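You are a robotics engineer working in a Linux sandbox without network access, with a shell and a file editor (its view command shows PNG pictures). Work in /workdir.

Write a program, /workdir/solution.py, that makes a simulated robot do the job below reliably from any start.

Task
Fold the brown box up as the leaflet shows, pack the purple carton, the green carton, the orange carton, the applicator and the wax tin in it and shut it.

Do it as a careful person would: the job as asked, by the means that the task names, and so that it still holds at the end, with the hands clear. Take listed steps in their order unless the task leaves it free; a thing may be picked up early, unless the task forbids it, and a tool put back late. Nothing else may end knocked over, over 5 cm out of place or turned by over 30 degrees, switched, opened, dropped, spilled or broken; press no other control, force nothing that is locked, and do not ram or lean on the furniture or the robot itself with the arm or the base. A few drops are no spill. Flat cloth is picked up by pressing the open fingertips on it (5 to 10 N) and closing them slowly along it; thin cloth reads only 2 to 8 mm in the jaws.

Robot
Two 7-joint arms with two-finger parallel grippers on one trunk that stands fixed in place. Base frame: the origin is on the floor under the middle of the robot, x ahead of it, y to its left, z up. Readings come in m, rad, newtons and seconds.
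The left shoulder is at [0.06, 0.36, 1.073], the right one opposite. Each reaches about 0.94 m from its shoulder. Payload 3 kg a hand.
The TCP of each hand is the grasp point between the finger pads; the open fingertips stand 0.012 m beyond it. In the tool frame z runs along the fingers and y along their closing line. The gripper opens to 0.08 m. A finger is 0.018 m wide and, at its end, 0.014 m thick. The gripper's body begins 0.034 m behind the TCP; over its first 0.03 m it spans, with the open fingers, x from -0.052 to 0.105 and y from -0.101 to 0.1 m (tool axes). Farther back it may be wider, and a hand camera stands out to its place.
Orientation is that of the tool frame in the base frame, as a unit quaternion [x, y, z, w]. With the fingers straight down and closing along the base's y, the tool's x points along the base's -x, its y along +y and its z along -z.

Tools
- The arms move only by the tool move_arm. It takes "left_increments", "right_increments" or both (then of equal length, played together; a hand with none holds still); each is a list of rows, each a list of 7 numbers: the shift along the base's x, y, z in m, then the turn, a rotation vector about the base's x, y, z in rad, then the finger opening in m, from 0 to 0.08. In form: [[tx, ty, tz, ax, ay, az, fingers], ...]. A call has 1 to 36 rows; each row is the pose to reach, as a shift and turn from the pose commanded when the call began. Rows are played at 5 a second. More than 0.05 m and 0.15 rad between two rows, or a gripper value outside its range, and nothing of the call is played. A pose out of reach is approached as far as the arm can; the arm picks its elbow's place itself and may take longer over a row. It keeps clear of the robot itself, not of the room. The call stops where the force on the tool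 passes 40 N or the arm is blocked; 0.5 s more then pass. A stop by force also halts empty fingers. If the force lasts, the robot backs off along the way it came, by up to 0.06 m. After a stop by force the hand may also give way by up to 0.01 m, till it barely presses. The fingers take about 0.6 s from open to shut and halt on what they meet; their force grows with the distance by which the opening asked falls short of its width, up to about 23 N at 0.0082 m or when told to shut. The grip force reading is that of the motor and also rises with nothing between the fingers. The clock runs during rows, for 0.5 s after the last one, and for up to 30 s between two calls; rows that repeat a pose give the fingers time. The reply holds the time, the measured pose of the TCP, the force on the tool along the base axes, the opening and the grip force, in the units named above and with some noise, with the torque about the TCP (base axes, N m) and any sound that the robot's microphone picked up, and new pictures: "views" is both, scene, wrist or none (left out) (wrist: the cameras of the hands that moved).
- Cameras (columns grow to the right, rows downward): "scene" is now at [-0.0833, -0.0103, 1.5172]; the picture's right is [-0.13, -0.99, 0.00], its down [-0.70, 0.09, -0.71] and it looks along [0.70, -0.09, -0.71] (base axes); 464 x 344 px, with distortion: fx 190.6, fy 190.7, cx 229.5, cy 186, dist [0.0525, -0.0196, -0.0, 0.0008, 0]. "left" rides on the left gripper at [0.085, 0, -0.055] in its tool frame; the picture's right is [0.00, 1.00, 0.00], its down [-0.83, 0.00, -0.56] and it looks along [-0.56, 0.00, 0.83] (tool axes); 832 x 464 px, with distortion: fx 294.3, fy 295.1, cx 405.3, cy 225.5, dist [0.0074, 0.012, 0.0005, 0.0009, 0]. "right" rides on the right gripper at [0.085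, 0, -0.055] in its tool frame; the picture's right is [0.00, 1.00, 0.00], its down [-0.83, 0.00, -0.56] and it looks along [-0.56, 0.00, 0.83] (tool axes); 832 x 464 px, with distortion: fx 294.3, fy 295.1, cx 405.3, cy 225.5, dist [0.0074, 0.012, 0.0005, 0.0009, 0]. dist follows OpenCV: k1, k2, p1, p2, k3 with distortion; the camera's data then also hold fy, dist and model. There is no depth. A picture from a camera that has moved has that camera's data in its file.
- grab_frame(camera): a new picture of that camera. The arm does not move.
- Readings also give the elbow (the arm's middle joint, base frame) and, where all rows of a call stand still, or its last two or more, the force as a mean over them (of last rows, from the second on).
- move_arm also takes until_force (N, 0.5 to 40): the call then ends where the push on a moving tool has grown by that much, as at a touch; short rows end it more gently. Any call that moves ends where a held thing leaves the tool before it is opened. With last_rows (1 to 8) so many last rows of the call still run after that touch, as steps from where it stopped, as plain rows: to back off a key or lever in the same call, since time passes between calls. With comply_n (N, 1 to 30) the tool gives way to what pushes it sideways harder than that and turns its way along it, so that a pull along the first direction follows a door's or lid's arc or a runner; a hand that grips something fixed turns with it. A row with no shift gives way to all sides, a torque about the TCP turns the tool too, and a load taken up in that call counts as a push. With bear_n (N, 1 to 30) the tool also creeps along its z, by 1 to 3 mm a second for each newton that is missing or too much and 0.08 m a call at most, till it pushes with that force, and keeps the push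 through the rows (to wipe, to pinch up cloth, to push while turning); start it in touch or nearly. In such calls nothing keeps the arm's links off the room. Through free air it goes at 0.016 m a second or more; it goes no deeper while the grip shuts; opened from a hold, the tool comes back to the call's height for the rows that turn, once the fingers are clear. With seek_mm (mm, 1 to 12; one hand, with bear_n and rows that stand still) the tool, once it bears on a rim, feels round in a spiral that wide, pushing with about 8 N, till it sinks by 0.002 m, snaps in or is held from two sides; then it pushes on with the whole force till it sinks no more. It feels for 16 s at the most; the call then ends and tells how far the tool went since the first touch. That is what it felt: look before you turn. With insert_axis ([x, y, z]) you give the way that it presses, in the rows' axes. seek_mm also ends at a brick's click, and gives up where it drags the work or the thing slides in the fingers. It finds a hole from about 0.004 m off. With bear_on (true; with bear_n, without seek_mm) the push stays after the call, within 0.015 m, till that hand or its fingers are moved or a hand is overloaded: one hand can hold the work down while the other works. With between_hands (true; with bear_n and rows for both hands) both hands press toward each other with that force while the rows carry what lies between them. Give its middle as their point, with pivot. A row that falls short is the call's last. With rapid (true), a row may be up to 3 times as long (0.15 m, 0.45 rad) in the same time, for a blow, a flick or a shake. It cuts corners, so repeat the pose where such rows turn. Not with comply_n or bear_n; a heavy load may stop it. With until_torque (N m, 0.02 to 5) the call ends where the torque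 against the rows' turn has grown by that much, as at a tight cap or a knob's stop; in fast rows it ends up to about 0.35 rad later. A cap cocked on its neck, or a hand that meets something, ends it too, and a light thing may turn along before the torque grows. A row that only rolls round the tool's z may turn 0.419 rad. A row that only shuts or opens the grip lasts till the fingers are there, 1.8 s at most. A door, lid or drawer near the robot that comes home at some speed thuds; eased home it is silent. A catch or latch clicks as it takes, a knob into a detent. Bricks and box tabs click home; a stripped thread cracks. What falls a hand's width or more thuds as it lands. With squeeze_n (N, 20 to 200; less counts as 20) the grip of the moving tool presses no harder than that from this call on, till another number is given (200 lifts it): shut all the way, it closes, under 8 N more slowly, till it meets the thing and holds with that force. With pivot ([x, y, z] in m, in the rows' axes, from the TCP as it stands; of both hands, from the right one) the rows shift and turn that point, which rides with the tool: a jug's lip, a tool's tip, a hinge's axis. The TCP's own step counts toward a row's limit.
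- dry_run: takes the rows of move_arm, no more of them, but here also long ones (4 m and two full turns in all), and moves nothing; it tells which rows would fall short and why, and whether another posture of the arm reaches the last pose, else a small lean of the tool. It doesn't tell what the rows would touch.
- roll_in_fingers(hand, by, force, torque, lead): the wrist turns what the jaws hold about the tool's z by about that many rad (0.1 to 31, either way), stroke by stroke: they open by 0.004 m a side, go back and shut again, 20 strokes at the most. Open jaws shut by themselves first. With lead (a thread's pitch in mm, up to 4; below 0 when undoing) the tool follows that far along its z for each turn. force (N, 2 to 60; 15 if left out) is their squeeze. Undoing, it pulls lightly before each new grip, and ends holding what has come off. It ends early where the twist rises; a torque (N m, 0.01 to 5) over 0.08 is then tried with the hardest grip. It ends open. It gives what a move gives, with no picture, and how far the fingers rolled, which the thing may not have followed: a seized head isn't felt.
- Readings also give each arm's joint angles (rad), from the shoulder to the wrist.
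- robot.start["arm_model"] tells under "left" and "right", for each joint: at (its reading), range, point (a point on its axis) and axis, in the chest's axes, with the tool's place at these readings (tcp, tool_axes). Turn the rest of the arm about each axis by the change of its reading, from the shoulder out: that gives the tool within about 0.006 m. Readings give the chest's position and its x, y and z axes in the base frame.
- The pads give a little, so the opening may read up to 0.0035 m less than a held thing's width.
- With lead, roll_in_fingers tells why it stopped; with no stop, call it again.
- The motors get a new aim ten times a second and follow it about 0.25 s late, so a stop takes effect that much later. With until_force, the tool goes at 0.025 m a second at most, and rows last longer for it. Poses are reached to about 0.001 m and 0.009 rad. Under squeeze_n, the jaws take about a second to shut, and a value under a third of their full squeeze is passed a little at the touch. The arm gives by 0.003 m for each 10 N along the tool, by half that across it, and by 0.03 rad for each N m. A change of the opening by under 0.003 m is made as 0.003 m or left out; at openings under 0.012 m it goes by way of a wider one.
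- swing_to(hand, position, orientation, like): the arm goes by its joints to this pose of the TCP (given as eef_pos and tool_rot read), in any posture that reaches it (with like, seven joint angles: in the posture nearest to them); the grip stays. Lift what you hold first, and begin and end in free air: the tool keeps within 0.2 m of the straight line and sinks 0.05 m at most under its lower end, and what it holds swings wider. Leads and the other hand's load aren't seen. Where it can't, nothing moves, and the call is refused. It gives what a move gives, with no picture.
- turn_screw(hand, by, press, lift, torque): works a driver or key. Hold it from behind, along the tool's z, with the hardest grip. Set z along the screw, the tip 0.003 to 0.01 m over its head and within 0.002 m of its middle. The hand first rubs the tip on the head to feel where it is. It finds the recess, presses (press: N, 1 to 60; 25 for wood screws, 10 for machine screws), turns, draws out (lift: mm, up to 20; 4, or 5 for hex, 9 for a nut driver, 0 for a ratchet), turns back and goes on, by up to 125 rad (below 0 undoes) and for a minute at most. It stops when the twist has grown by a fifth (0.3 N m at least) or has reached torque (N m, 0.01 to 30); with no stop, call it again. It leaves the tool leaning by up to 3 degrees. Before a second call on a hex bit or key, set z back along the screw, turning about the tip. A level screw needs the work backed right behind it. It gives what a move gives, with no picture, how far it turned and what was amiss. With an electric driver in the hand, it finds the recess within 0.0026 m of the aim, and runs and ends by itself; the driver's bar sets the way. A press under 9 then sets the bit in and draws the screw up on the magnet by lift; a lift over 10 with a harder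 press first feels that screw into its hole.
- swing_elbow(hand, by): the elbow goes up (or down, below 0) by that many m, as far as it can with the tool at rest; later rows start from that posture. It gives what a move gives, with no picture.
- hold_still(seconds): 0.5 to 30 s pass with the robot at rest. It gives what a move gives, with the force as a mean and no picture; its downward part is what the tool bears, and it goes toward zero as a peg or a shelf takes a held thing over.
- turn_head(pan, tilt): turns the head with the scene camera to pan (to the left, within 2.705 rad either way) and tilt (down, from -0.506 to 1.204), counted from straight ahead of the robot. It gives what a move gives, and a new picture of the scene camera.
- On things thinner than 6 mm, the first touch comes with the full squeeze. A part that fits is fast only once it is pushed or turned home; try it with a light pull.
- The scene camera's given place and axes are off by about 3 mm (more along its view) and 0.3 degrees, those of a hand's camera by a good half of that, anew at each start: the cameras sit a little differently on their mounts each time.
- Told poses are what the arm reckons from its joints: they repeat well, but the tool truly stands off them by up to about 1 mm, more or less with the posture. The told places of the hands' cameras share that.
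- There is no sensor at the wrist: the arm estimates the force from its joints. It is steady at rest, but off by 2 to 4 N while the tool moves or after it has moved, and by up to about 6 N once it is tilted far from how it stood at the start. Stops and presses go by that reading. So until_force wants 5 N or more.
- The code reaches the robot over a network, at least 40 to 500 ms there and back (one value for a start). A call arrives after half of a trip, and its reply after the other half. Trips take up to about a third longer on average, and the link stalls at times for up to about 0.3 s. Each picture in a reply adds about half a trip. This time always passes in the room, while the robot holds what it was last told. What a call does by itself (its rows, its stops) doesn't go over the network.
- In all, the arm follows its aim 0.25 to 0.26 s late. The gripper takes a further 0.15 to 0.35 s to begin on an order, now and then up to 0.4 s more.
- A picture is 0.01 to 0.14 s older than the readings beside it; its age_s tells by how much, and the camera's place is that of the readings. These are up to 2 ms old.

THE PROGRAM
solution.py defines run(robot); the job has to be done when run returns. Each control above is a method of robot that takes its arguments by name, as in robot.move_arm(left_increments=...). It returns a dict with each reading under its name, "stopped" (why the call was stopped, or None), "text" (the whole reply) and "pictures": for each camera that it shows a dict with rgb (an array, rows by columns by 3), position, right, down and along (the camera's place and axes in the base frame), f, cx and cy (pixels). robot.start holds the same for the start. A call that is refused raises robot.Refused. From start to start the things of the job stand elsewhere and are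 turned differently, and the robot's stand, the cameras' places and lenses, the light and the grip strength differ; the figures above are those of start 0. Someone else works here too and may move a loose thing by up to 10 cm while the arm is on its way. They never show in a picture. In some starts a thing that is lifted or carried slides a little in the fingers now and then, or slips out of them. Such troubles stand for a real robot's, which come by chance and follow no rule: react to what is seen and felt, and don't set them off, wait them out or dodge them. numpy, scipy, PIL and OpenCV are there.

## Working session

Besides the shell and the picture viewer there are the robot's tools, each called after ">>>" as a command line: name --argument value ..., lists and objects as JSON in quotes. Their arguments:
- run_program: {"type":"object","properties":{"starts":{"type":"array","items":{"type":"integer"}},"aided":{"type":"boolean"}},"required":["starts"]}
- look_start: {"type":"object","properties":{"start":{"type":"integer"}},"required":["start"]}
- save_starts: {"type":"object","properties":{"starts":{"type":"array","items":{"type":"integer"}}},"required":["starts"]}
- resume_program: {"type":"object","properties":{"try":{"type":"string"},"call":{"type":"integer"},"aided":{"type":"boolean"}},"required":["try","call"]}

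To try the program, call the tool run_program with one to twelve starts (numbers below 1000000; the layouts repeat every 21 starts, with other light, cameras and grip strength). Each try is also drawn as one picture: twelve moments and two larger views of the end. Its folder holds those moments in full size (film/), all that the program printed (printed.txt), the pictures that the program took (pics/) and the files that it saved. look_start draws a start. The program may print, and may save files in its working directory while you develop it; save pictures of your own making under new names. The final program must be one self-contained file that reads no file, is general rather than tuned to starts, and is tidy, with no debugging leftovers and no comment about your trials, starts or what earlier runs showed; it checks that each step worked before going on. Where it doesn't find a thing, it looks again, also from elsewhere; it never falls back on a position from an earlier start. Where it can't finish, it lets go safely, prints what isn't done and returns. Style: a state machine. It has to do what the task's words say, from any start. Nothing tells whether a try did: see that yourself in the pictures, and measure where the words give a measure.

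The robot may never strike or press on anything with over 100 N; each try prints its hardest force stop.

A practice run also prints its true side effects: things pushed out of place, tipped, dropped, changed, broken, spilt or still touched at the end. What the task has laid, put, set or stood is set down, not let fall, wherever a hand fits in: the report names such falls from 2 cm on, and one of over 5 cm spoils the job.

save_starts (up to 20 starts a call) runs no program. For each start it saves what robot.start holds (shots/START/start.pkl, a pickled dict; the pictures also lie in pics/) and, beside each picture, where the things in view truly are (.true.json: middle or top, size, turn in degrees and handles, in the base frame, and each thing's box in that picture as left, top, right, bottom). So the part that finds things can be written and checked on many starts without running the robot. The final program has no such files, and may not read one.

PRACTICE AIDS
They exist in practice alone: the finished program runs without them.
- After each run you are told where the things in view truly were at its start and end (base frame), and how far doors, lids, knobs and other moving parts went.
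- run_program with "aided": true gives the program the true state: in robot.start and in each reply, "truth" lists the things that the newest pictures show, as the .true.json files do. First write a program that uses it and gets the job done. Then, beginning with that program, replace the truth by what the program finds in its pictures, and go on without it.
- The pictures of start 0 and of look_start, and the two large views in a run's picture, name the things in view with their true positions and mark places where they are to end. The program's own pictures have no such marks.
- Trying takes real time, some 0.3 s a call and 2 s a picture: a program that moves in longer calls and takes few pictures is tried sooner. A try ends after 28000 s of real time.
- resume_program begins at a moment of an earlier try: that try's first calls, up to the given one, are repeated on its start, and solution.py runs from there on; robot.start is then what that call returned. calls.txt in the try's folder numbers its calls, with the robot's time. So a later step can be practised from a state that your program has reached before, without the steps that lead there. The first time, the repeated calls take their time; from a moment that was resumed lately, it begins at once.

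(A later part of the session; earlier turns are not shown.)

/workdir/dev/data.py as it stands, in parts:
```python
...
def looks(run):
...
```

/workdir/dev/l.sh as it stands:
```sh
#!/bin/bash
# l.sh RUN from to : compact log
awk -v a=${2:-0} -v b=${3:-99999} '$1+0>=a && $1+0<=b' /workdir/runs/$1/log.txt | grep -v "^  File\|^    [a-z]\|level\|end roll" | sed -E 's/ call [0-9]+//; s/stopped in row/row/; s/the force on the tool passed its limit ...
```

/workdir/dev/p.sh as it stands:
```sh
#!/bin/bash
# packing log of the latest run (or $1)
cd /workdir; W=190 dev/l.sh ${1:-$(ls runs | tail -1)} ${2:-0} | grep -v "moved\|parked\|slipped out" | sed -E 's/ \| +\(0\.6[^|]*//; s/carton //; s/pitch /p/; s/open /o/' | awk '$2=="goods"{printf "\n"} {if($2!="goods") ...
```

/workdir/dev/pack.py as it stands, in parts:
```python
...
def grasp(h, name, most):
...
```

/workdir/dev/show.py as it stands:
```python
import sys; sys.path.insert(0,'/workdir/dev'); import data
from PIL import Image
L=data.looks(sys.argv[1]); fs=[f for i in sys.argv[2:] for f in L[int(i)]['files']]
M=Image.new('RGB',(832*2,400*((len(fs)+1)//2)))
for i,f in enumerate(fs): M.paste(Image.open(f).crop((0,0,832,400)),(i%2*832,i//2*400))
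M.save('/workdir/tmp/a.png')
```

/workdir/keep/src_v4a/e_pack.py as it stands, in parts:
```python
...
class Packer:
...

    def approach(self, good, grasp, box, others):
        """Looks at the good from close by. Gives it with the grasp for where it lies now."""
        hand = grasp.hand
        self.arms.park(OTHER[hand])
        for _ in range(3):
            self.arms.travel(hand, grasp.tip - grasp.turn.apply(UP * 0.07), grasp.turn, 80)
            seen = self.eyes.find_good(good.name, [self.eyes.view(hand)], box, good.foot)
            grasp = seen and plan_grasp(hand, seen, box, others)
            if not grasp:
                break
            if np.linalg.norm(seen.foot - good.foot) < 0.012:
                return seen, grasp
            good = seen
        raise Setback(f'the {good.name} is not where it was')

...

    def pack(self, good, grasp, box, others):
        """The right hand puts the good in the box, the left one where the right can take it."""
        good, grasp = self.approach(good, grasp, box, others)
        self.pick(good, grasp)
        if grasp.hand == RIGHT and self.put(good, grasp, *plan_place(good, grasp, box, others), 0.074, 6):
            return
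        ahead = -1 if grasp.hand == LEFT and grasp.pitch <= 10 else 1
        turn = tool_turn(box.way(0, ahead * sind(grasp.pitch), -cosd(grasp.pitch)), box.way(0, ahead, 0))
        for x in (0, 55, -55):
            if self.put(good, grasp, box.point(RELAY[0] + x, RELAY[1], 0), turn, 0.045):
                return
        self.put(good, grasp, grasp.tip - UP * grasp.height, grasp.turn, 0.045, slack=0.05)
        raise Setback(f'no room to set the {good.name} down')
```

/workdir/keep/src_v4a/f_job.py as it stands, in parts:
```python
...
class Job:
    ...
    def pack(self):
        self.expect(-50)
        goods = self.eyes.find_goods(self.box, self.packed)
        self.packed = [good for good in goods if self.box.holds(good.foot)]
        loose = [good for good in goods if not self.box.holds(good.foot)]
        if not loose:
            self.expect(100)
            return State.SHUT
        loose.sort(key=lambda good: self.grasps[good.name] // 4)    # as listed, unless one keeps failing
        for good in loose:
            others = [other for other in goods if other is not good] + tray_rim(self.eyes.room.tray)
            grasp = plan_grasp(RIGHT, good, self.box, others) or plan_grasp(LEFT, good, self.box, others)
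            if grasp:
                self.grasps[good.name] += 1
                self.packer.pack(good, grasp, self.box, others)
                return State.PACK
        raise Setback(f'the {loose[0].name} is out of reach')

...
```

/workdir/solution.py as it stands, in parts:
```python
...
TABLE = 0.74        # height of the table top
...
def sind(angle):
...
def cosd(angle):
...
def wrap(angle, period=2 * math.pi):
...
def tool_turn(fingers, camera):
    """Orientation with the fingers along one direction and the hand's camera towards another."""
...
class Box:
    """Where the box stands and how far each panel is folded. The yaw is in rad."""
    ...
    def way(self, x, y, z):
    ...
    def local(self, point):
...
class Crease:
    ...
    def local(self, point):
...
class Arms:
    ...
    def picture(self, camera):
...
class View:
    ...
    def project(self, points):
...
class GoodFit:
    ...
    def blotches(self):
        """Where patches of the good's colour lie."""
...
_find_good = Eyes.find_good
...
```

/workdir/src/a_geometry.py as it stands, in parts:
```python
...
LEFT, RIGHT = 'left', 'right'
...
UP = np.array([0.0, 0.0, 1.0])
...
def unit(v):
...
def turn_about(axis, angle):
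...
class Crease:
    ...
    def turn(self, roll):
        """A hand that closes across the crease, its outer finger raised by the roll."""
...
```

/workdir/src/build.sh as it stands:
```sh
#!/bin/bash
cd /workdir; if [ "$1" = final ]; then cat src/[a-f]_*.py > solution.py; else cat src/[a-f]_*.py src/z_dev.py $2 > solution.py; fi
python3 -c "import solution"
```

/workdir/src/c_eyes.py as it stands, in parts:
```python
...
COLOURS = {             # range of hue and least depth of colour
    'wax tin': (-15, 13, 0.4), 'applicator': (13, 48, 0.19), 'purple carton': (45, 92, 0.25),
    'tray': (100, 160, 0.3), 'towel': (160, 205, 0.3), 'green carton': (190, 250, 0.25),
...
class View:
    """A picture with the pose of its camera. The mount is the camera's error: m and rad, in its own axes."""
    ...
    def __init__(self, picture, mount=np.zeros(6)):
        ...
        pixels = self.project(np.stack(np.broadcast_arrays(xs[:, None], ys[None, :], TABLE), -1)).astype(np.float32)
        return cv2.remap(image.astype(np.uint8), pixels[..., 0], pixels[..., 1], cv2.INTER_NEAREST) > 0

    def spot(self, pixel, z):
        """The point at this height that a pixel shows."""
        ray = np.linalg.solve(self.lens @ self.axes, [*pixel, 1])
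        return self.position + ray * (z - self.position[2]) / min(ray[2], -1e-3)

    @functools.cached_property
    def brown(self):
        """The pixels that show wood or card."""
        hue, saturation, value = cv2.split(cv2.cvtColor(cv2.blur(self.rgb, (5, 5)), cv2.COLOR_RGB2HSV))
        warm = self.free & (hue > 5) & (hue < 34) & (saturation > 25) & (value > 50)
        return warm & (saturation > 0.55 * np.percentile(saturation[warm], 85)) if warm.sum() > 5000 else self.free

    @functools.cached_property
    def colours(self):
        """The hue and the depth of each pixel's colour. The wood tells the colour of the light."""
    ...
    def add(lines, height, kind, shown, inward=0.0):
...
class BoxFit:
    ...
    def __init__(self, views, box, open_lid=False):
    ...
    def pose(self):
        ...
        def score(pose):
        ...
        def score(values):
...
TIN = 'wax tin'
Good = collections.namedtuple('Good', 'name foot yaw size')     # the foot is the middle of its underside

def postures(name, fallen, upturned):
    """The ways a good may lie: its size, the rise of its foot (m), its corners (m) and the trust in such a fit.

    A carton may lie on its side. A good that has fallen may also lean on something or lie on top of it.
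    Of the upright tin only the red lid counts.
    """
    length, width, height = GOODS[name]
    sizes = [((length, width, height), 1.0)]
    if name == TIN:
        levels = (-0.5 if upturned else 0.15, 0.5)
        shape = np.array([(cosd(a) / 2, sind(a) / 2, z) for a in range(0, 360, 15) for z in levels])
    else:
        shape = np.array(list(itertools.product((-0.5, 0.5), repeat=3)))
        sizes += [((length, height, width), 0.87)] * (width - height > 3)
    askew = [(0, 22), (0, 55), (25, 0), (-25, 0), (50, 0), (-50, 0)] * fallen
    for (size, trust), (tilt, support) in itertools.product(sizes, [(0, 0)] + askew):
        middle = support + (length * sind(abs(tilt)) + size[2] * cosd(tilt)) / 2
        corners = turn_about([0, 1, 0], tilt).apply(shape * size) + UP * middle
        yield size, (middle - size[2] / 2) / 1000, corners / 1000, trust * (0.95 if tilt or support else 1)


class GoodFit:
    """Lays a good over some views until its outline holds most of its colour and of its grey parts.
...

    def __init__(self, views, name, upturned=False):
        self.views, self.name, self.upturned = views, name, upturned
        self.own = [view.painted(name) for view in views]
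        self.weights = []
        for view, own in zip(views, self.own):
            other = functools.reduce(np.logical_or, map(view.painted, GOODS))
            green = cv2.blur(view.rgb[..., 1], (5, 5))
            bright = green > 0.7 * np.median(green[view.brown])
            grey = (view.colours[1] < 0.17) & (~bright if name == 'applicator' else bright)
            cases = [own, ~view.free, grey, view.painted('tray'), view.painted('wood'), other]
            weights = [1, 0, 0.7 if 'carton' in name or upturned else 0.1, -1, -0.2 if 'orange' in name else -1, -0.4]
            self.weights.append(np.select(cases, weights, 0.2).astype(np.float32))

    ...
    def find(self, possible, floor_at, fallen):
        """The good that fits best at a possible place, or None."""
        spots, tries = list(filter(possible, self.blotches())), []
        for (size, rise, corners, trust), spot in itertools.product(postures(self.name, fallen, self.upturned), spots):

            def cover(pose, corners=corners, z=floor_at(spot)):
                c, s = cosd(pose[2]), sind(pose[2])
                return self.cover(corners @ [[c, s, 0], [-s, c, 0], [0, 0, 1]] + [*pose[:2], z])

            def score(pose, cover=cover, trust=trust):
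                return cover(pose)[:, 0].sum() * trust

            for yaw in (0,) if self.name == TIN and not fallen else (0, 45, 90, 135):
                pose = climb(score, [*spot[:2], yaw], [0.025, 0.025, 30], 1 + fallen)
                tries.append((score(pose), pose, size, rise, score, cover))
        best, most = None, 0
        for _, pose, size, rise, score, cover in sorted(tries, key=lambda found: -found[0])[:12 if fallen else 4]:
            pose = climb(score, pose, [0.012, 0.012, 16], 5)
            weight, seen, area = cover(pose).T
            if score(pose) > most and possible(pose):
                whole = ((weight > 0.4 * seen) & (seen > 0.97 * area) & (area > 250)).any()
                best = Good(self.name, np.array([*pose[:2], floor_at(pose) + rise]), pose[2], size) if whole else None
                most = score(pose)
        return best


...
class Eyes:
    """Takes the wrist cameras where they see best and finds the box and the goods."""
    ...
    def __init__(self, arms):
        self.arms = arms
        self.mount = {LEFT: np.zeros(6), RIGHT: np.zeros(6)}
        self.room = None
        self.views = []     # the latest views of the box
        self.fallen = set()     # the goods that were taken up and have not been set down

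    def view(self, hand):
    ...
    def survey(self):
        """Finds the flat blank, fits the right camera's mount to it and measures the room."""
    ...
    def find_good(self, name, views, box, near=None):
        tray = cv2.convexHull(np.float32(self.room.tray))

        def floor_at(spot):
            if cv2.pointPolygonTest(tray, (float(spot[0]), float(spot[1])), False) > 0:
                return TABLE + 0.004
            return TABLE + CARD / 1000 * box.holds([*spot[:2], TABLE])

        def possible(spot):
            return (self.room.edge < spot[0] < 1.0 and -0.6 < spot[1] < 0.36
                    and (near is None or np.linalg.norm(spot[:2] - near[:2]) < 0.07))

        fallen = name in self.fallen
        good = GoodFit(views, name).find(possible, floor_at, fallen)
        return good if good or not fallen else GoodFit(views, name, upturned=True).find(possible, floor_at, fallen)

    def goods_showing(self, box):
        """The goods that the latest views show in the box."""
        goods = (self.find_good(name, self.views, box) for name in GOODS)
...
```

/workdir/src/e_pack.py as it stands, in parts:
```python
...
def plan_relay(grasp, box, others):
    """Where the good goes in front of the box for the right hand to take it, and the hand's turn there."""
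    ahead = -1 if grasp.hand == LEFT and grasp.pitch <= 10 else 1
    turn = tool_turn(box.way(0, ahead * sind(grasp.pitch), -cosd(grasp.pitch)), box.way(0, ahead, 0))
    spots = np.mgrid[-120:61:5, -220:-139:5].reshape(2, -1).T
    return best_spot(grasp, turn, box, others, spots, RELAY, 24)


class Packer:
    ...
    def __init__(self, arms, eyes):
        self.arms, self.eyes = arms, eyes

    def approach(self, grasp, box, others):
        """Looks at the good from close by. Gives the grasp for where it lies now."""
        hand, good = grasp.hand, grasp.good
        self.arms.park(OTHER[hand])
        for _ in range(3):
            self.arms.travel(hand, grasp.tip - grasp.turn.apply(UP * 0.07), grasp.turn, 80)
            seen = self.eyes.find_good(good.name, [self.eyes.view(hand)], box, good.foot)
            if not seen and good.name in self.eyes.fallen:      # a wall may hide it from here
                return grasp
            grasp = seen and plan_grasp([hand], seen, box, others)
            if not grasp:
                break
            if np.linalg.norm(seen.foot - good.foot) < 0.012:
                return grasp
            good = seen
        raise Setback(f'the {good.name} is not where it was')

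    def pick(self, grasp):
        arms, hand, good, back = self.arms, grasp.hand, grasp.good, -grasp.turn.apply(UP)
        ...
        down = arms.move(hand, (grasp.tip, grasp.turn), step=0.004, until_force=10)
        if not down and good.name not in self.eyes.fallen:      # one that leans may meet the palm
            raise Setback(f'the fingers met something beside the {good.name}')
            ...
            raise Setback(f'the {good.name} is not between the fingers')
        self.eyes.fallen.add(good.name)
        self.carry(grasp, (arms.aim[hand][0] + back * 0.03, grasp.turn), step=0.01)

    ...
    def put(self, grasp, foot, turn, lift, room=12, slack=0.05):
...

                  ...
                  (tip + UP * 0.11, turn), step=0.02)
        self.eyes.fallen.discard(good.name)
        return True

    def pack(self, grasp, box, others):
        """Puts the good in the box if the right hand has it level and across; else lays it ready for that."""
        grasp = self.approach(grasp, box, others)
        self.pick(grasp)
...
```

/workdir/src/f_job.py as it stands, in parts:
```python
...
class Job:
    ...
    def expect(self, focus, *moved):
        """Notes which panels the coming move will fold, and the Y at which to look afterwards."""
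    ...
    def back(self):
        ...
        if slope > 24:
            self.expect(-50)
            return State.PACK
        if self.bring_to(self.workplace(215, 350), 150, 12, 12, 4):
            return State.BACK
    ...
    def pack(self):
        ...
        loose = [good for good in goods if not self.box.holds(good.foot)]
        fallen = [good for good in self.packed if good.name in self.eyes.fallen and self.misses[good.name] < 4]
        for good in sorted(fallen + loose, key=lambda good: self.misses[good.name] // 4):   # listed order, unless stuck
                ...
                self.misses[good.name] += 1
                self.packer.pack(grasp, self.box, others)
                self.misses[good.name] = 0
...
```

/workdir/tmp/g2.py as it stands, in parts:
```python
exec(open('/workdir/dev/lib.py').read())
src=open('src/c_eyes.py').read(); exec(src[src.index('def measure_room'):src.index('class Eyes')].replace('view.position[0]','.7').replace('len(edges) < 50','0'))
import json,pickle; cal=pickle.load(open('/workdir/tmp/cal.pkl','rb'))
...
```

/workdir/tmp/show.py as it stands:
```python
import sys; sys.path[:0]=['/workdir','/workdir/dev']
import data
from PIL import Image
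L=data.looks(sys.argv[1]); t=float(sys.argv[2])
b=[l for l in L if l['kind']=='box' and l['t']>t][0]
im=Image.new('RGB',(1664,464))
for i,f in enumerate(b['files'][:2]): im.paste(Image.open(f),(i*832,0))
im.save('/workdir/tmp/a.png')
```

```bash
cd /workdir; dev/p.sh
```

```text
;
 1642 goods in: 0; hover pur(0.872,0.089,67); pick purple left p30 o72 rise 4 h 13; to [ 20. -170. 3.]; FORCED DROP purple [-168. -242. 59.];
 1707 goods pur(0.808,0.033,79)E(5,-4,-11,-10d,t18) in: 0; hover pur(0.803,0.087,88)E(0,50,15,-1d,t18); hover pur(0.802,0.080,88)E(-1,43,8,-1d,t18); pick purple left p0 o42 rise 19 h 9; to [ 20. -170. 3.];
 1759 goods in: 0; hover pur(0.613,-0.040,-89)E(1,23,0,-1d,t0); hover pur(0.614,-0.053,-88)E(2,10,0,-0d,t0); hover pur(0.613,-0.045,-89)E(1,18,0,-1d,t0); pick purple right p0 o42 rise 0 h 9; to [-52. -25. 3.]; FORCED DROP purple [-32. -68. 83.];
 1818 goods pur(0.659,-0.147,-88)E(2,-0,-4,-1d,t34) in: 1; hover pur(0.660,-0.152,-88)E(3,-5,5,-1d,t34); pick purple right p0 o42 rise 27 h 9; to [ 20. -170. 3.];
 1869 goods in: 0; hover pur(0.600,-0.019,-87); pick purple right p0 o42 rise 0 h 9; to [-52. -25. 3.];
 1921 goods in: 1; hover gre(0.814,0.112,67); pick green left p0 o54 rise 4 h 9; to [ 20. -170. 3.]; FORCED DROP green [-133. -259. 55.];
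 1958 goods gre(0.748,0.061,74)E(3,-2,2,1d,t21) in: 1; hover gre(0.744,0.067,73)E(-1,4,2,-0d,t21); pick green left p0 o54 rise 14 h 9; to [ 20. -170. 3.];
 2003 goods in: 1; hover gre(0.603,-0.031,-86); pick green right p0 o54 rise 0 h 9; to [48. 44. 3.]; FORCED DROP green [ 28. -100. 83.];
 2042 goods gre(0.592,-0.042,-87)E(2,-1,0,-1d,t180) in: 1; hover gre(0.592,-0.042,-87)E(2,-1,0,-1d,t180); pick green right p0 o54 rise 0 h 9; to [48. 44. 3.];
 2079 goods gre(0.583,-0.243,-87)E(1,-2,0,0d,t180) in: 2; hover ora(0.754,0.138,66); pick orange left p0 o40 rise 4 h 9; to [ 20. -170. 3.];
 2121 goods gre(0.583,-0.244,-87)E(1,-3,0,-0d,t180) in: 2; hover ora(0.603,-0.030,-87); pick orange right p0 o40 rise 0 h 9; to [ -2. -22. 3.]; FORCED DROP orange [ 6. -79. 83.];
 2161 goods gre(0.583,-0.244,-87)E(1,-3,0,0d,t180) ora(0.624,-0.192,-87)E(1,-2,0,0d,t180) in: 3; hover ora(0.624,-0.192,-87)E(1,-2,0,0d,t180); pick orange right p0 o40 rise 3 h 9; to [ -2. -22. 3.];
 2195 goods gre(0.583,-0.244,-87)E(1,-3,0,0d,t180) ora(0.630,-0.175,-87)E(1,-2,0,0d,t180) in: 3; hover app(0.700,0.158,66); pick applicator left p0 o71 rise 4 h 9; to [ 20. -170. 3.];
 2240 goods gre(0.584,-0.244,-87)E(2,-3,0,0d,t180) ora(0.631,-0.175,-88)E(2,-2,0,-1d,t180) in: 3; hover app(0.604,-0.026,-87); pick applicator right p0 o46 rise 0 h 9; to [ 50. -34. 3.]; FORCED DROP applicator [ 40. -75. 83.];
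 2281 goods gre(0.583,-0.244,-87)E(1,-3,0,-0d,t180) ora(0.630,-0.175,-87)E(1,-2,0,0d,t180) app(0.593,-0.190,-85)E(3,-3,2,3d,t159) in: 4; hover app(0.592,-0.190,-88)E(2,-3,2,0d,t159); pick applicator right p0 o46 rise 17 h 9; to [ 20. -170. 3.]; SETBACK the applicator is not in sight; SETBACK the applicator is not in sight; SETBA
```

```bash
cd /workdir && W=150 dev/l.sh 113_start105 1660 1925 | grep "moved\|hover\|pick\|STOP\|SOUND\| to " | sed 's/purple carton//; s/\[[^]]*\] -> //' | cut -c1-90; python3 - <<'E'
import sys; sys.path[:0]=['/workdir','/workdir/dev']
import data
from PIL import Image
L=data.looks('113_start105')
F=[l['files'][0] for l in L if l['kind']=='good' and 1700<l['t']<1800][:4]
im=Image.new('RGB',(1664,928))
for i,f in enumerate(F): im.paste(Image.open(f),((i%2)*832,(i//2)*464))
im.save('tmp/a.png')
E
```

```text
 1662 moved  [0.796, 0.054, 0.799] 79.0 34
 1663 moved  [0.803, 0.037, 0.764] 89.0 18
 1712 hover pur(0.803,0.087,88)E(0,50,15,-1d,t18)
 1715 hover pur(0.802,0.080,88)E(-1,43,8,-1d,t18)
 1715 pick  left pitch 0 open 42 rise 19 h 9
 1723 moved  [0.802, 0.036, 0.793] 90.0 18
 1723 to [ 20. -170. 3.]
 1724 moved  [0.802, 0.037, 0.805] 90.0 18
 1726 moved  [0.612, -0.061, 0.806] 93.0 18
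 1731 moved  [0.612, -0.063, 0.755] 92.0 4 |  (0.628,-0.195,+3.4)
 1768 hover pur(0.613,-0.040,-89)E(1,23,0,-1d,t0)
 1771 hover pur(0.614,-0.053,-88)E(2,10,0,-0d,t0)
 1773 hover pur(0.613,-0.045,-89)E(1,18,0,-1d,t0)
 1773 pick  right pitch 0 open 42 rise 0 h 9
 1781 moved  [0.613, -0.063, 0.783] 92.0 0
 1781 to [-52. -25. 3.]
 1782 moved  [0.612, -0.063, 0.827] 92.0 0
 1784 moved  [0.657, -0.144, 0.826] 93.0 0
 1786 moved  [0.657, -0.147, 0.775] 93.0 34
 1830 hover pur(0.660,-0.152,-88)E(3,-5,5,-1d,t34)
 1830 pick  right pitch 0 open 42 rise 27 h 9
 1838 moved  [0.658, -0.147, 0.804] 93.0 33
 1838 to [ 20. -170. 3.]
 1840 moved  [0.658, -0.147, 0.848] 93.0 33
 1841 moved  [0.598, -0.024, 0.848] 94.0 33
 1848 moved  [0.598, -0.023, 0.771] 94.0 32
 1851 moved  [0.598, -0.017, 0.753] 93.0 0 |  (0.628,-0.194,+3.4) E(-1.3,2.1,-0.3)
 1882 hover pur(0.600,-0.019,-87)
 1882 pick  right pitch 0 open 42 rise 0 h 9
 1890 moved  [0.598, -0.017, 0.783] 93.0 0
 1890 to [-52. -25. 3.]
 1891 moved  [0.598, -0.017, 0.827] 93.0 0
 1893 moved  [0.679, -0.166, 0.828] 93.0 0
 1899 moved  [0.678, -0.166, 0.756] 93.0 0 |  (0.628,-0.194,+3.4) E(-1.3,2.3,-0.4)
```

View /workdir/tmp/a.png

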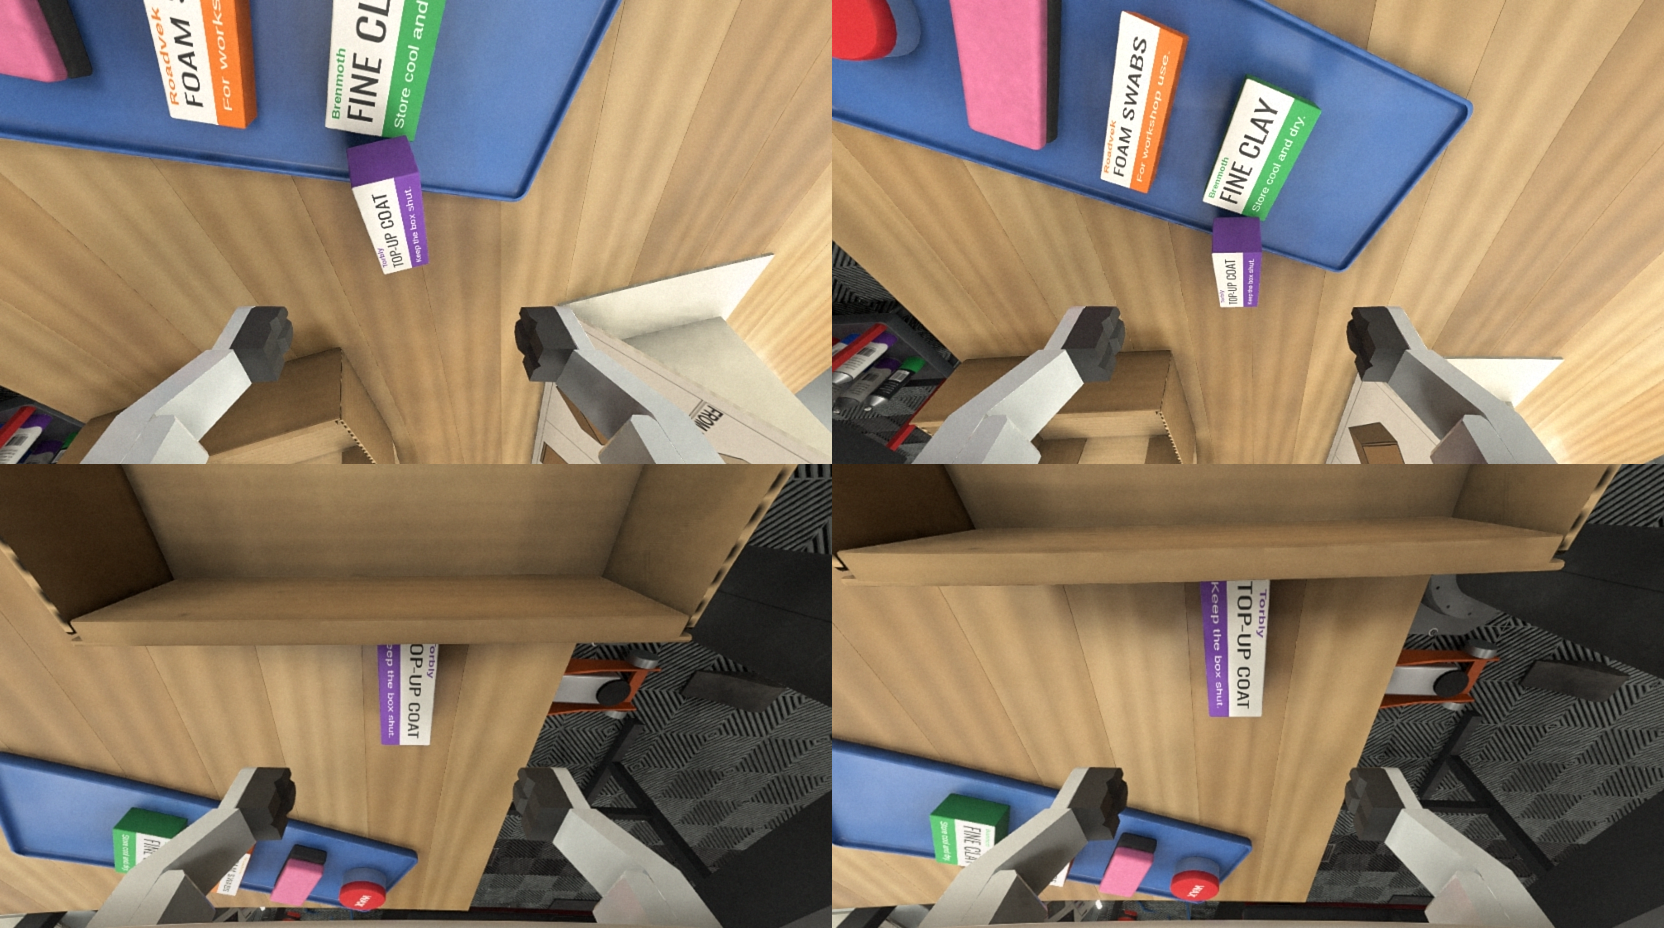

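```bash
cd /workdir && python3 - <<'E'
p='src/c_eyes.py'; s=open(p).read()
s=s.replace("# the goods that were taken up and have not been set down","# the goods that have fallen at some time")
open(p,'w').write(s)
p='src/e_pack.py'; s=open(p).read()
s=s.replace('''        self.arms, self.eyes = arms, eyes
''','''        self.arms, self.eyes = arms, eyes
        self.unplaced = set()   # the goods that were taken up and have not been set down since
''')
s=s.replace('''        """Looks at the good from close by. Gives the grasp for where it lies now."""
''','''        """Looks at the good from close by. Gives the grasp for where it lies now.

        A fallen good may lean or lie behind a wall; one picture then only tells how it lies across the jaws.
        """
''')
s=s.replace('''            if not seen and good.name in self.eyes.fallen:      # a wall may hide it from here
                return grasp
''','''            if good.name in self.eyes.fallen:
                seen = seen or good
                across = turn_about(UP, seen.yaw).apply([0, 1, 0]) if good.name != TIN else grasp.turn.apply([0, 1, 0])
                seen = good._replace(foot=good.foot + across * ((seen.foot - good.foot) @ across), yaw=seen.yaw)
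''')
s=s.replace("self.eyes.fallen.add(good.name)","self.unplaced.add(good.name)").replace("self.eyes.fallen.discard(good.name)","self.unplaced.discard(good.name)")
s=s.replace("if not down and good.name not in self.eyes.fallen:      # one","if not down and good.name not in self.unplaced:     # one")
open(p,'w').write(s)
p='src/f_job.py'; s=open(p).read()
s=s.replace('''        self.expect(-50)
        goods = self.eyes.find_goods''','''        self.expect(-50)
        self.eyes.fallen |= self.packer.unplaced
        goods = self.eyes.find_goods''')
s=s.replace("if good.name in self.eyes.fallen and self.misses","if good.name in self.packer.unplaced and self.misses")
open(p,'w').write(s)
E
sed -n '/def approach/,/def carry/p' src/e_pack.py
```

```text
    def approach(self, grasp, box, others):
        """Looks at the good from close by. Gives the grasp for where it lies now.

        A fallen good may lean or lie behind a wall; one picture then only tells how it lies across the jaws.
        """
        hand, good = grasp.hand, grasp.good
        self.arms.park(OTHER[hand])
        for _ in range(3):
            self.arms.travel(hand, grasp.tip - grasp.turn.apply(UP * 0.07), grasp.turn, 80)
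            seen = self.eyes.find_good(good.name, [self.eyes.view(hand)], box, good.foot)
            if good.name in self.eyes.fallen:
                seen = seen or good
                across = turn_about(UP, seen.yaw).apply([0, 1, 0]) if good.name != TIN else grasp.turn.apply([0, 1, 0])
                seen = good._replace(foot=good.foot + across * ((seen.foot - good.foot) @ across), yaw=seen.yaw)
            grasp = seen and plan_grasp([hand], seen, box, others)
            if not grasp:
                break
            if np.linalg.norm(seen.foot - good.foot) < 0.012:
                return grasp
            good = seen
        raise Setback(f'the {good.name} is not where it was')

    def pick(self, grasp):
        arms, hand, good, back = self.arms, grasp.hand, grasp.good, -grasp.turn.apply(UP)
        arms.must(hand, *[(grasp.tip + back * 0.045, grasp.turn, grasp.opening)] * 3)
        down = arms.move(hand, (grasp.tip, grasp.turn), step=0.004, until_force=10)
        if not down and good.name not in self.unplaced:     # one that leans may meet the palm
            raise Setback(f'the fingers met something beside the {good.name}')
        arms.set_jaws(hand, 0)
        if not 0.5 * good.size[1] < arms.gap(hand) < good.size[1] + 8:
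            raise Setback(f'the {good.name} is not between the fingers')
        self.unplaced.add(good.name)
        self.carry(grasp, (arms.aim[hand][0] + back * 0.03, grasp.turn), step=0.01)

    def carry(self, grasp, *waypoints, **options):
```

```bash
cd /workdir && python3 - <<'E'
p='src/e_pack.py'; s=open(p).read()
s=s.replace("def approach(self, grasp, box, others):","def approach(self, good, grasp, box, others):")
s=s.replace("        hand, good = grasp.hand, grasp.good\n        self.arms.park","        hand = grasp.hand\n        self.arms.park")
s=s.replace('''                seen = seen or good
                across = turn_about(UP, seen.yaw).apply([0, 1, 0]) if good.name != TIN else grasp.turn.apply([0, 1, 0])
''','''                seen, across = seen or good, unit(grasp.turn.apply([0, 1, 0]) * [1, 1, 0])
''')
s=s.replace("def pack(self, grasp, box, others):","def pack(self, good, grasp, box, others):")
s=s.replace("grasp = self.approach(grasp, box, others)","grasp = self.approach(good, grasp, box, others)")
open(p,'w').write(s)
p='src/f_job.py'; s=open(p).read()
s=s.replace("self.packer.pack(grasp, self.box, others)","self.packer.pack(good, grasp, self.box, others)")
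open(p,'w').write(s)
E
cat > tmp/d4.py <<'E'
SHUT = True
DROPS = {'purple carton': [(LEFT, 0.25), (RIGHT, -108)], 'green carton': [(RIGHT, -84)], 'orange carton': [(LEFT, 0.15), (RIGHT, -66)],
         'applicator': [(RIGHT, -75), (RIGHT, -40)], 'wax tin': [(LEFT, 0.4), (RIGHT, -105), (RIGHT, -72), (RIGHT, -20)]}
E
cat tmp/d4.py tmp/drops.py > tmp/x.py; src/build.sh dev tmp/x.py
```

```text
(no output)
```

>>> resume_program --try "108_start105" --call 558 --aided true

```text
start 105: the program ran to its end; ended at 2466 s after 335 calls; force stops 0; side effects: none; picture: runs/114_start105/film.png
truly, at the start (base frame, m): brown box middle [0.702, -0.223, 0.741], turned 176.0 degrees; purple carton middle [0.873, 0.088, 0.757], turned 68.0 degrees; brown box inside top [0.702, -0.224, 0.743], turned 176.0 degrees; green carton middle [0.813, 0.113, 0.753], turned 68.0 degrees; orange carton middle [0.753, 0.137, 0.754], turned 68.0 degrees; applicator middle [0.699, 0.16, 0.755], turned 68.0 degrees; wax tin middle [0.639, 0.184, 0.754], turned 68.0 degrees; brown box right side middle [0.574, -0.214, 0.741], turned to 0.0 degrees (shut 90.0, open 0.0); brown box right back ear middle [0.566, -0.331, 0.741], turned to 0.0 degrees (shut 90.0, open 0.0); brown box right front ear middle [0.583, -0.096, 0.741], turned to -0.0 degrees (shut 90.0, open 0.0); brown box back wall middle [0.694, -0.341, 0.741], turned to -0.0 degrees (shut 90.0, open 0.0); brown box right lid wing middle [0.568, -0.448, 0.741], turned to 0.0 degrees (shut 90.0, open 0.0); blue goods tray middle [0.757, 0.136, 0.744], turned 68.0 degrees; brown box front wall middle [0.711, -0.105, 0.741], turned to -0.0 degrees (shut 90.0, open 0.0); brown box wall top middle [0.713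, -0.075, 0.741], turned to -0.0 degrees (shut 90.0, open 0.0); brown box lid middle [0.686, -0.453, 0.741], turned to 0.0 degrees (shut 90.0, open 0.0)
truly, at the end (base frame, m): brown box middle [0.633, -0.185, 0.741], turned -179.0 degrees; purple carton middle [0.683, -0.161, 0.756], turned -88.0 degrees; brown box inside top [0.633, -0.187, 0.743], turned -179.0 degrees; green carton middle [0.585, -0.23, 0.752], turned -89.0 degrees; orange carton middle [0.633, -0.165, 0.753], turned 91.0 degrees; applicator middle [0.572, -0.134, 0.778], turned -88.0 degrees; wax tin middle [0.64, 0.184, 0.754], turned 68.0 degrees; brown box wall top middle [0.631, -0.097, 0.794], turned to 90.7 degrees (shut 90.0, open 0.0); brown box inner wall middle [0.631, -0.101, 0.768], turned to 88.6 degrees (shut 90.0, open 0.0); brown box front wall middle [0.631, -0.093, 0.768], turned to 89.5 degrees (shut 90.0, open 0.0); brown box right side middle [0.531, -0.187, 0.768], turned to 90.0 degrees (shut 90.0, open 0.0); brown box left side middle [0.734, -0.183, 0.768], turned to 89.2 degrees (shut 90.0, open 0.0); brown box right back ear middle [0.562, -0.275, 0.768], turned to 89.6 degrees (shut 90.0, open 0.0); brown box left back ear middle [0.707, -0.274, 0.768], turned to 86.2 degrees (shut 90.0, open 0.0); brown box back wall middle [0.635, -0.3, 0.754], turned to 29.1 degrees (shut 90.0, open 0.0); brown box lid middle [0.637, -0.398, 0.81], turned to 0.7 degrees (shut 90.0, open 0.0)
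truly, parts that move: brown box right side turns from 90 (shut) to 0 (open) degrees: 0 at the start, 0 to 90 on the way, 90 at the end; brown box right back ear turns from 90 (shut) to 0 (open) degrees: 0 at the start, 0 to 89.6 on the way, 89.6 at the end; brown box right front ear turns from 90 (shut) to 0 (open) degrees: -0 at the start, -0 to 89.6 on the way, 89.6 at the end; brown box back wall turns from 90 (shut) to 0 (open) degrees: -0 at the start, -0 to 29.3 on the way, 29.1 at the end; brown box right lid wing turns from 90 (shut) to 0 (open) degrees: 0 at the start, 0 to 51.5 on the way, 51.5 at the end; brown box front wall turns from 90 (shut) to 0 (open) degrees: -0 at the start, -0 to 89.5 on the way, 89.5 at the end; brown box wall top turns from 90 (shut) to 0 (open) degrees: -0 at the start, -0 to 90.7 on the way, 90.7 at the end; brown box lid turns from 90 (shut) to 0 (open) degrees: 0 at the start, 0 to 0.8 on the way, 0.7 at the end
FAILED RuntimeError('stuck')
```

```bash
cd /workdir; sed -i 's/| awk/| sed -E "\/ goods \/s\/[a-z]{3}\\([^)]*\\)E\\([^)]*t180\\) \/\/g" | awk/' dev/p.sh; dev/p.sh
```

```text
;
 1640 goods in: 0; hover pur(0.873,0.090,68); pick purple left p30 o72 rise 4 h 13; to [ 20. -170. 3.]; FORCED DROP purple [-168. -242. 59.];
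 1706 goods pur(0.800,0.031,52)E(2,-4,-7,-6d,t11) in: 0; hover pur(0.797,0.035,59)E(-1,0,-7,1d,t11); pick purple left p0 o43 rise 0 h 15; to [ 20. -170. 3.];
 1755 goods in: 0; hover pur(0.612,-0.014,90); pick purple right p0 o42 rise 0 h 9; to [-52. -25. 3.]; FORCED DROP purple [ -12. -108. 83.];
 1810 goods in: 0; hover pur(0.645,0.001,90)E(3,-0,0,-1d,t180); pick purple right p0 o42 rise 0 h 9; to [-52. -25. 3.];
 1861 goods in: 1; hover gre(0.813,0.114,68); pick green left p0 o54 rise 4 h 9; to [ 20. -170. 3.];
 1897 goods in: 1; hover gre(0.614,-0.020,-89); pick green right p0 o54 rise 0 h 9; to [48. 44. 3.]; FORCED DROP green [ 30. -83. 83.];
 1936 goods in: 2; hover gre(0.604,-0.166,-90)E(2,-1,0,-1d,t180); pick green right p0 o54 rise 3 h 9; to [48. 44. 3.];
 1972 goods in: 2; hover ora(0.754,0.138,67); pick orange left p0 o40 rise 4 h 9; to [ 20. -170. 3.]; FORCED DROP orange [-103. -300. 55.];
 2018 goods in: 2; hover ora(0.731,0.113,71); pick orange left p0 o54 rise 4 h 9; to [ 20. -170. 3.];
 2061 goods in: 2; hover ora(0.613,-0.018,-90); pick orange right p0 o40 rise 0 h 9; to [ -2. -22. 3.]; FORCED DROP orange [ 4. -66. 83.];
 2101 goods ora(0.629,-0.130,-89)E(1,-2,1,-0d,t48) in: 3; hover ora(0.630,-0.131,-90)E(2,-3,1,-1d,t48); pick orange right p0 o40 rise 30 h 9; to [ 20. -170. 3.];
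 2136 goods in: 2; hover ora(0.612,-0.001,-89); pick orange right p0 o40 rise 0 h 9; to [ -2. -22. 3.];
 2170 goods in: 3; hover app(0.679,0.158,58); pick applicator left p0 o80 rise 4 h 9; to [ 20. -170. 3.];
 2220 goods in: 3; hover app(0.617,-0.023,1); pick applicator right p0 o46 rise 0 h 12; to [ 50. -34. 3.]; FORCED DROP applicator [ 39. -74. 86.];
 2277 goods app(0.579,-0.156,-76)E(2,-16,-10,14d,t90) in: 4; hover app(0.575,-0.164,84)E(-2,-24,-1,-6d,t90); pick applicator left p0 o39 rise 17 h 15; SETBACK the applicator is not between the fingers; SETBACK the applicator is not in sight;
 2360 goods app(0.599,0.227,-25)SE(27,361,33,63d,t90) in: 3; hover None; pick applicator left p0 o36 rise 55 h 9; SETBACK the applicator is not between the fingers; SETBACK the applicator is not in sight; SETBACK the applicator is not in sight; Traceback (most recent call last):;;;; stuck;;
```

```bash
cd /workdir && W=150 dev/l.sh 114_start105 2170 2330 | grep "moved\|pick\|STOP" | sed 's/\[[^]]*\] -> //' | cut -c1-80; python3 tmp/show.py 114_start105 2250
```

```text
 2185 pick applicator left pitch 0 open 80 rise 4 h 9
 2199 moved applicator [0.68, 0.157, 0.784] 58.0 0
 2200 moved applicator [0.68, 0.157, 0.797] 58.0 0
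 2202 moved applicator [0.611, -0.022, 0.796] 1.0 0
 2206 moved applicator [0.612, -0.021, 0.751] 1.0 0
 2226 pick applicator right pitch 0 open 46 rise 0 h 12
 2234 moved applicator [0.612, -0.021, 0.78] 2.0 0
 2236 moved applicator [0.612, -0.021, 0.824] 2.0 0
 2239 moved applicator [0.591, -0.114, 0.821] 64.0 2
 2240 moved applicator [0.577, -0.138, 0.779] 84.0 86
 2282 pick applicator left pitch 0 open 39 rise 17 h 15
 2290 moved applicator [0.572, -0.134, 0.778] -88.0 90
```

View /workdir/tmp/a.png

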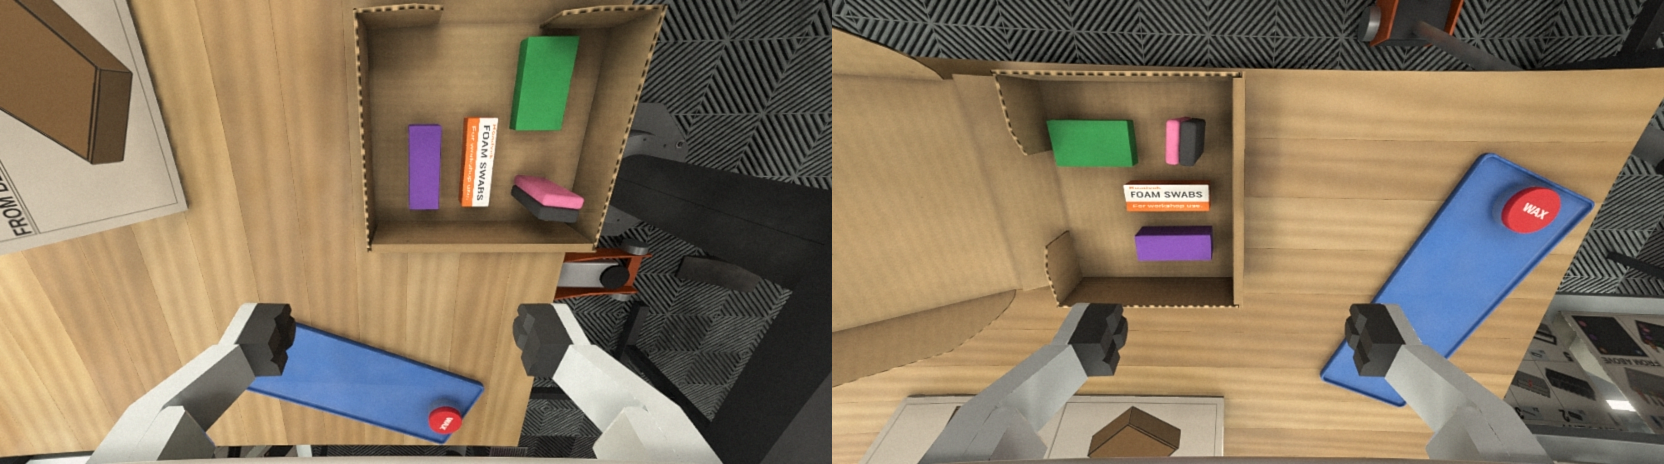

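```bash
cd /workdir && python3 - <<'E'
p='src/c_eyes.py'; s=open(p).read()
s=s.replace('''    @functools.cached_property
    def brown(self):''','''    def beyond(self, edge):
        """The pixels that look past the table's near edge."""
        rows, columns = np.indices(self.free.shape)
        x, _, z = np.tensordot(np.linalg.inv(self.lens @ self.axes), [columns, rows, np.ones_like(rows)], 1)
        return (self.position[0] - edge) * z > (self.position[2] - TABLE) * x

    @functools.cached_property
    def brown(self):''')
s=s.replace("Good = collections.namedtuple('Good', 'name foot yaw size')     # the foot is the middle of its underside",
"Good = collections.namedtuple('Good', 'name foot yaw size tilt', defaults=[0])  # the foot is half a height under its middle")
s=s.replace("Good = collections.namedtuple('Good', 'name foot yaw size tilt', defaults=[0])  # the foot is half a height under its middle",
"Good = collections.namedtuple('Good', 'name foot yaw size tilt', defaults=[0])  # foot: half its height below its middle")
s=s.replace('''"""The ways a good may lie: its size, the rise of its foot (m), its corners (m) and the trust in such a fit.

    A carton may lie on its side. A good that has fallen may also lean on something or lie on top of it.''','''"""The ways a good may lie, each as the good over the origin, its corners and the trust in such a fit.

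    A carton may lie on its side. A good that has fallen may also lie on something, lean on it or stand on end.''')
s=s.replace("(50, 0), (-50, 0)] * fallen","(50, 0), (-50, 0), (90, 0)] * fallen")
s=s.replace("        yield size, (middle - size[2] / 2) / 1000, corners / 1000, trust * (0.95 if tilt or support else 1)\n",
"        good = Good(name, UP * (middle - size[2] / 2) / 1000, 0, size, tilt)\n        yield good, corners / 1000, trust * (0.95 if tilt or support else 1)\n")
s=s.replace("def __init__(self, views, name, upturned=False):","def __init__(self, views, name, table_edge, upturned=False):")
s=s.replace("(~bright if name == 'applicator' else bright)","(~bright & ~view.beyond(table_edge) if name == 'applicator' else bright)")
s=s.replace("for (size, rise, corners, trust), spot in","for (good, corners, trust), spot in")
s=s.replace("tries.append((score(pose), pose, size, rise, score, cover))","tries.append((score(pose), pose, good, score, cover))")
s=s.replace("for _, pose, size, rise, score, cover in","for _, pose, good, score, cover in")
s=s.replace("best = Good(self.name, np.array([*pose[:2], floor_at(pose) + rise]), pose[2], size) if whole else None","best = good._replace(foot=good.foot + [*pose[:2], floor_at(pose)], yaw=pose[2]) if whole else None")
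s=s.replace('''        fallen = name in self.fallen
        good = GoodFit(views, name).find(possible, floor_at, fallen)
        return good if good or not fallen else GoodFit(views, name, upturned=True).find(possible, floor_at, fallen)
''','''        fallen = name in self.fallen
        good = GoodFit(views, name, self.room.edge).find(possible, floor_at, fallen)
        if fallen and not good:
            good = GoodFit(views, name, self.room.edge, upturned=True).find(possible, floor_at, fallen)
        return good
''')
open(p,'w').write(s)
p='src/e_pack.py'; s=open(p).read()
s=s.replace('''    ahead = -1 if grasp.hand == LEFT and grasp.pitch <= 10 else 1
    turn = tool_turn(box.way(0, ahead * sind(grasp.pitch), -cosd(grasp.pitch)), box.way(0, ahead, 0))
''','''    pitch = grasp.pitch + 35 * (grasp.good.tilt == 90)     # one that stood on end is tipped over
    ahead = -1 if grasp.hand == LEFT and pitch <= 10 else 1
    turn = tool_turn(box.way(0, ahead * sind(pitch), -cosd(pitch)), box.way(0, ahead, 0))
''')
open(p,'w').write(s)
E
src/build.sh dev; cat > tmp/fall.py <<'E'
# all two-view fits of goods with the fallen postures, against truth
import sys,time; sys.path[:0]=['/workdir','/workdir/dev']
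import solution as S, data, off, numpy as np, math
from multiprocessing import Pool
eyes=S.Eyes(None); m,eyes.room=off.survey(S,'108_start105')
jobs=[]
for run in sys.argv[1:]:
    seen=set()
    for l in data.looks(run):
        if l['kind']!='box': continue
        for n in S.GOODS:
            t=l['things'].get(n)
            if t and (key:=(n,*np.round(t['centre'],2),t['tilt']//8)) not in seen: seen.add(key); jobs.append((run,l,n,t))
def one(j):
    run,l,n,t=j; eyes.fallen={n}; box=S.Box(*l['est'])
    g=S._find_good(eyes,n,[S.View(data.picture(f),m) for f in l['files']],box)
    if not g: return f'{run[:3]} {l["t"]:.0f} {n[:3]} t{t["tilt"]} {box.local(t["centre"]).round()} None'
    e=(g.foot+S.UP*g.size[2]/2000-t['centre'])*1000; y=0 if n==S.TIN else S.wrap(g.yaw-t['yaw'],180)
    if np.abs(e).max()>7.5 or abs(y)>6 or 70<t['tilt']<110: return f'{run[:3]} {l["t"]:.0f} {n[:3]} t{t["tilt"]} {box.local(t["centre"]).round()} e{e.round()} {y:.0f}d est tilt {g.tilt} {g.size}'
with Pool(6) as P: R=P.map(one,jobs)
print(len(R),'fits'); print(*filter(None,R),sep='\n')
E
nproc; OMP_NUM_THREADS=1 python3 tmp/fall.py 111_start105 112_start105 113_start105 114_start105
```

```text
2
84 fits
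111 1629 pur t0 [-244. -271.   17.] None
111 1629 gre t0 [-185. -297.   13.] None
112 1628 pur t0 [-244. -271.   17.] None
112 1628 gre t0 [-185. -297.   13.] None
112 1689 gre t0 [-187. -295.   13.] None
113 1629 pur t0 [-244. -272.   17.] None
113 1629 gre t0 [-184. -298.   13.] None
113 1694 pur t18 [-173. -221.   24.] None
113 1694 gre t0 [-187. -295.   13.] None
113 2317 app t180 [  22. -169.   11.] None
114 1628 pur t0 [-245. -271.   17.] None
114 1628 gre t0 [-185. -297.   13.] None
114 1693 pur t11 [-168. -220.   20.] None
114 2260 app t90 [ 56. -49.  38.] e[ 2. -3.  0.] -10d est tilt 90 (70, 32, 22)
114 2306 app t90 [ 61. -56.  38.] e[ 1. -2.  0.] -25d est tilt 90 (70, 32, 22)
```

```bash
cd /workdir && cat > tmp/f113.py <<'E'
import sys,time; sys.path[:0]=['/workdir','/workdir/dev']
import solution as S, data, off, numpy as np, math
from PIL import Image
eyes=S.Eyes(None); m,eyes.room=off.survey(S,'108_start105')
l=[l for l in data.looks('113_start105') if l['kind']=='box' and l['t']>2310][0]
V=[S.View(data.picture(f),m) for f in l['files']]; fit=S.GoodFit(V,'applicator',eyes.room.edge,True)
print(fit.blotches())
rows=[]
for v,w in zip(V,fit.weights):
    u=v.project(np.array(l['things']['applicator']['centre'])).astype(int); sl=np.s_[u[1]-70:u[1]+70,u[0]-70:u[0]+70]
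    rows.append(np.hstack([v.rgb[sl],np.repeat(((w[sl]+1)*127).astype(np.uint8)[...,None],3,2)]))
Image.fromarray(np.hstack(rows)).resize((1680,420)).save('tmp/a.png')
E
python3 tmp/f113.py
```

```text
[array([ 0.614, -0.063,  0.76 ]), array([0.646, 0.163, 0.76 ]), array([ 0.662, -0.159,  0.76 ])]
```

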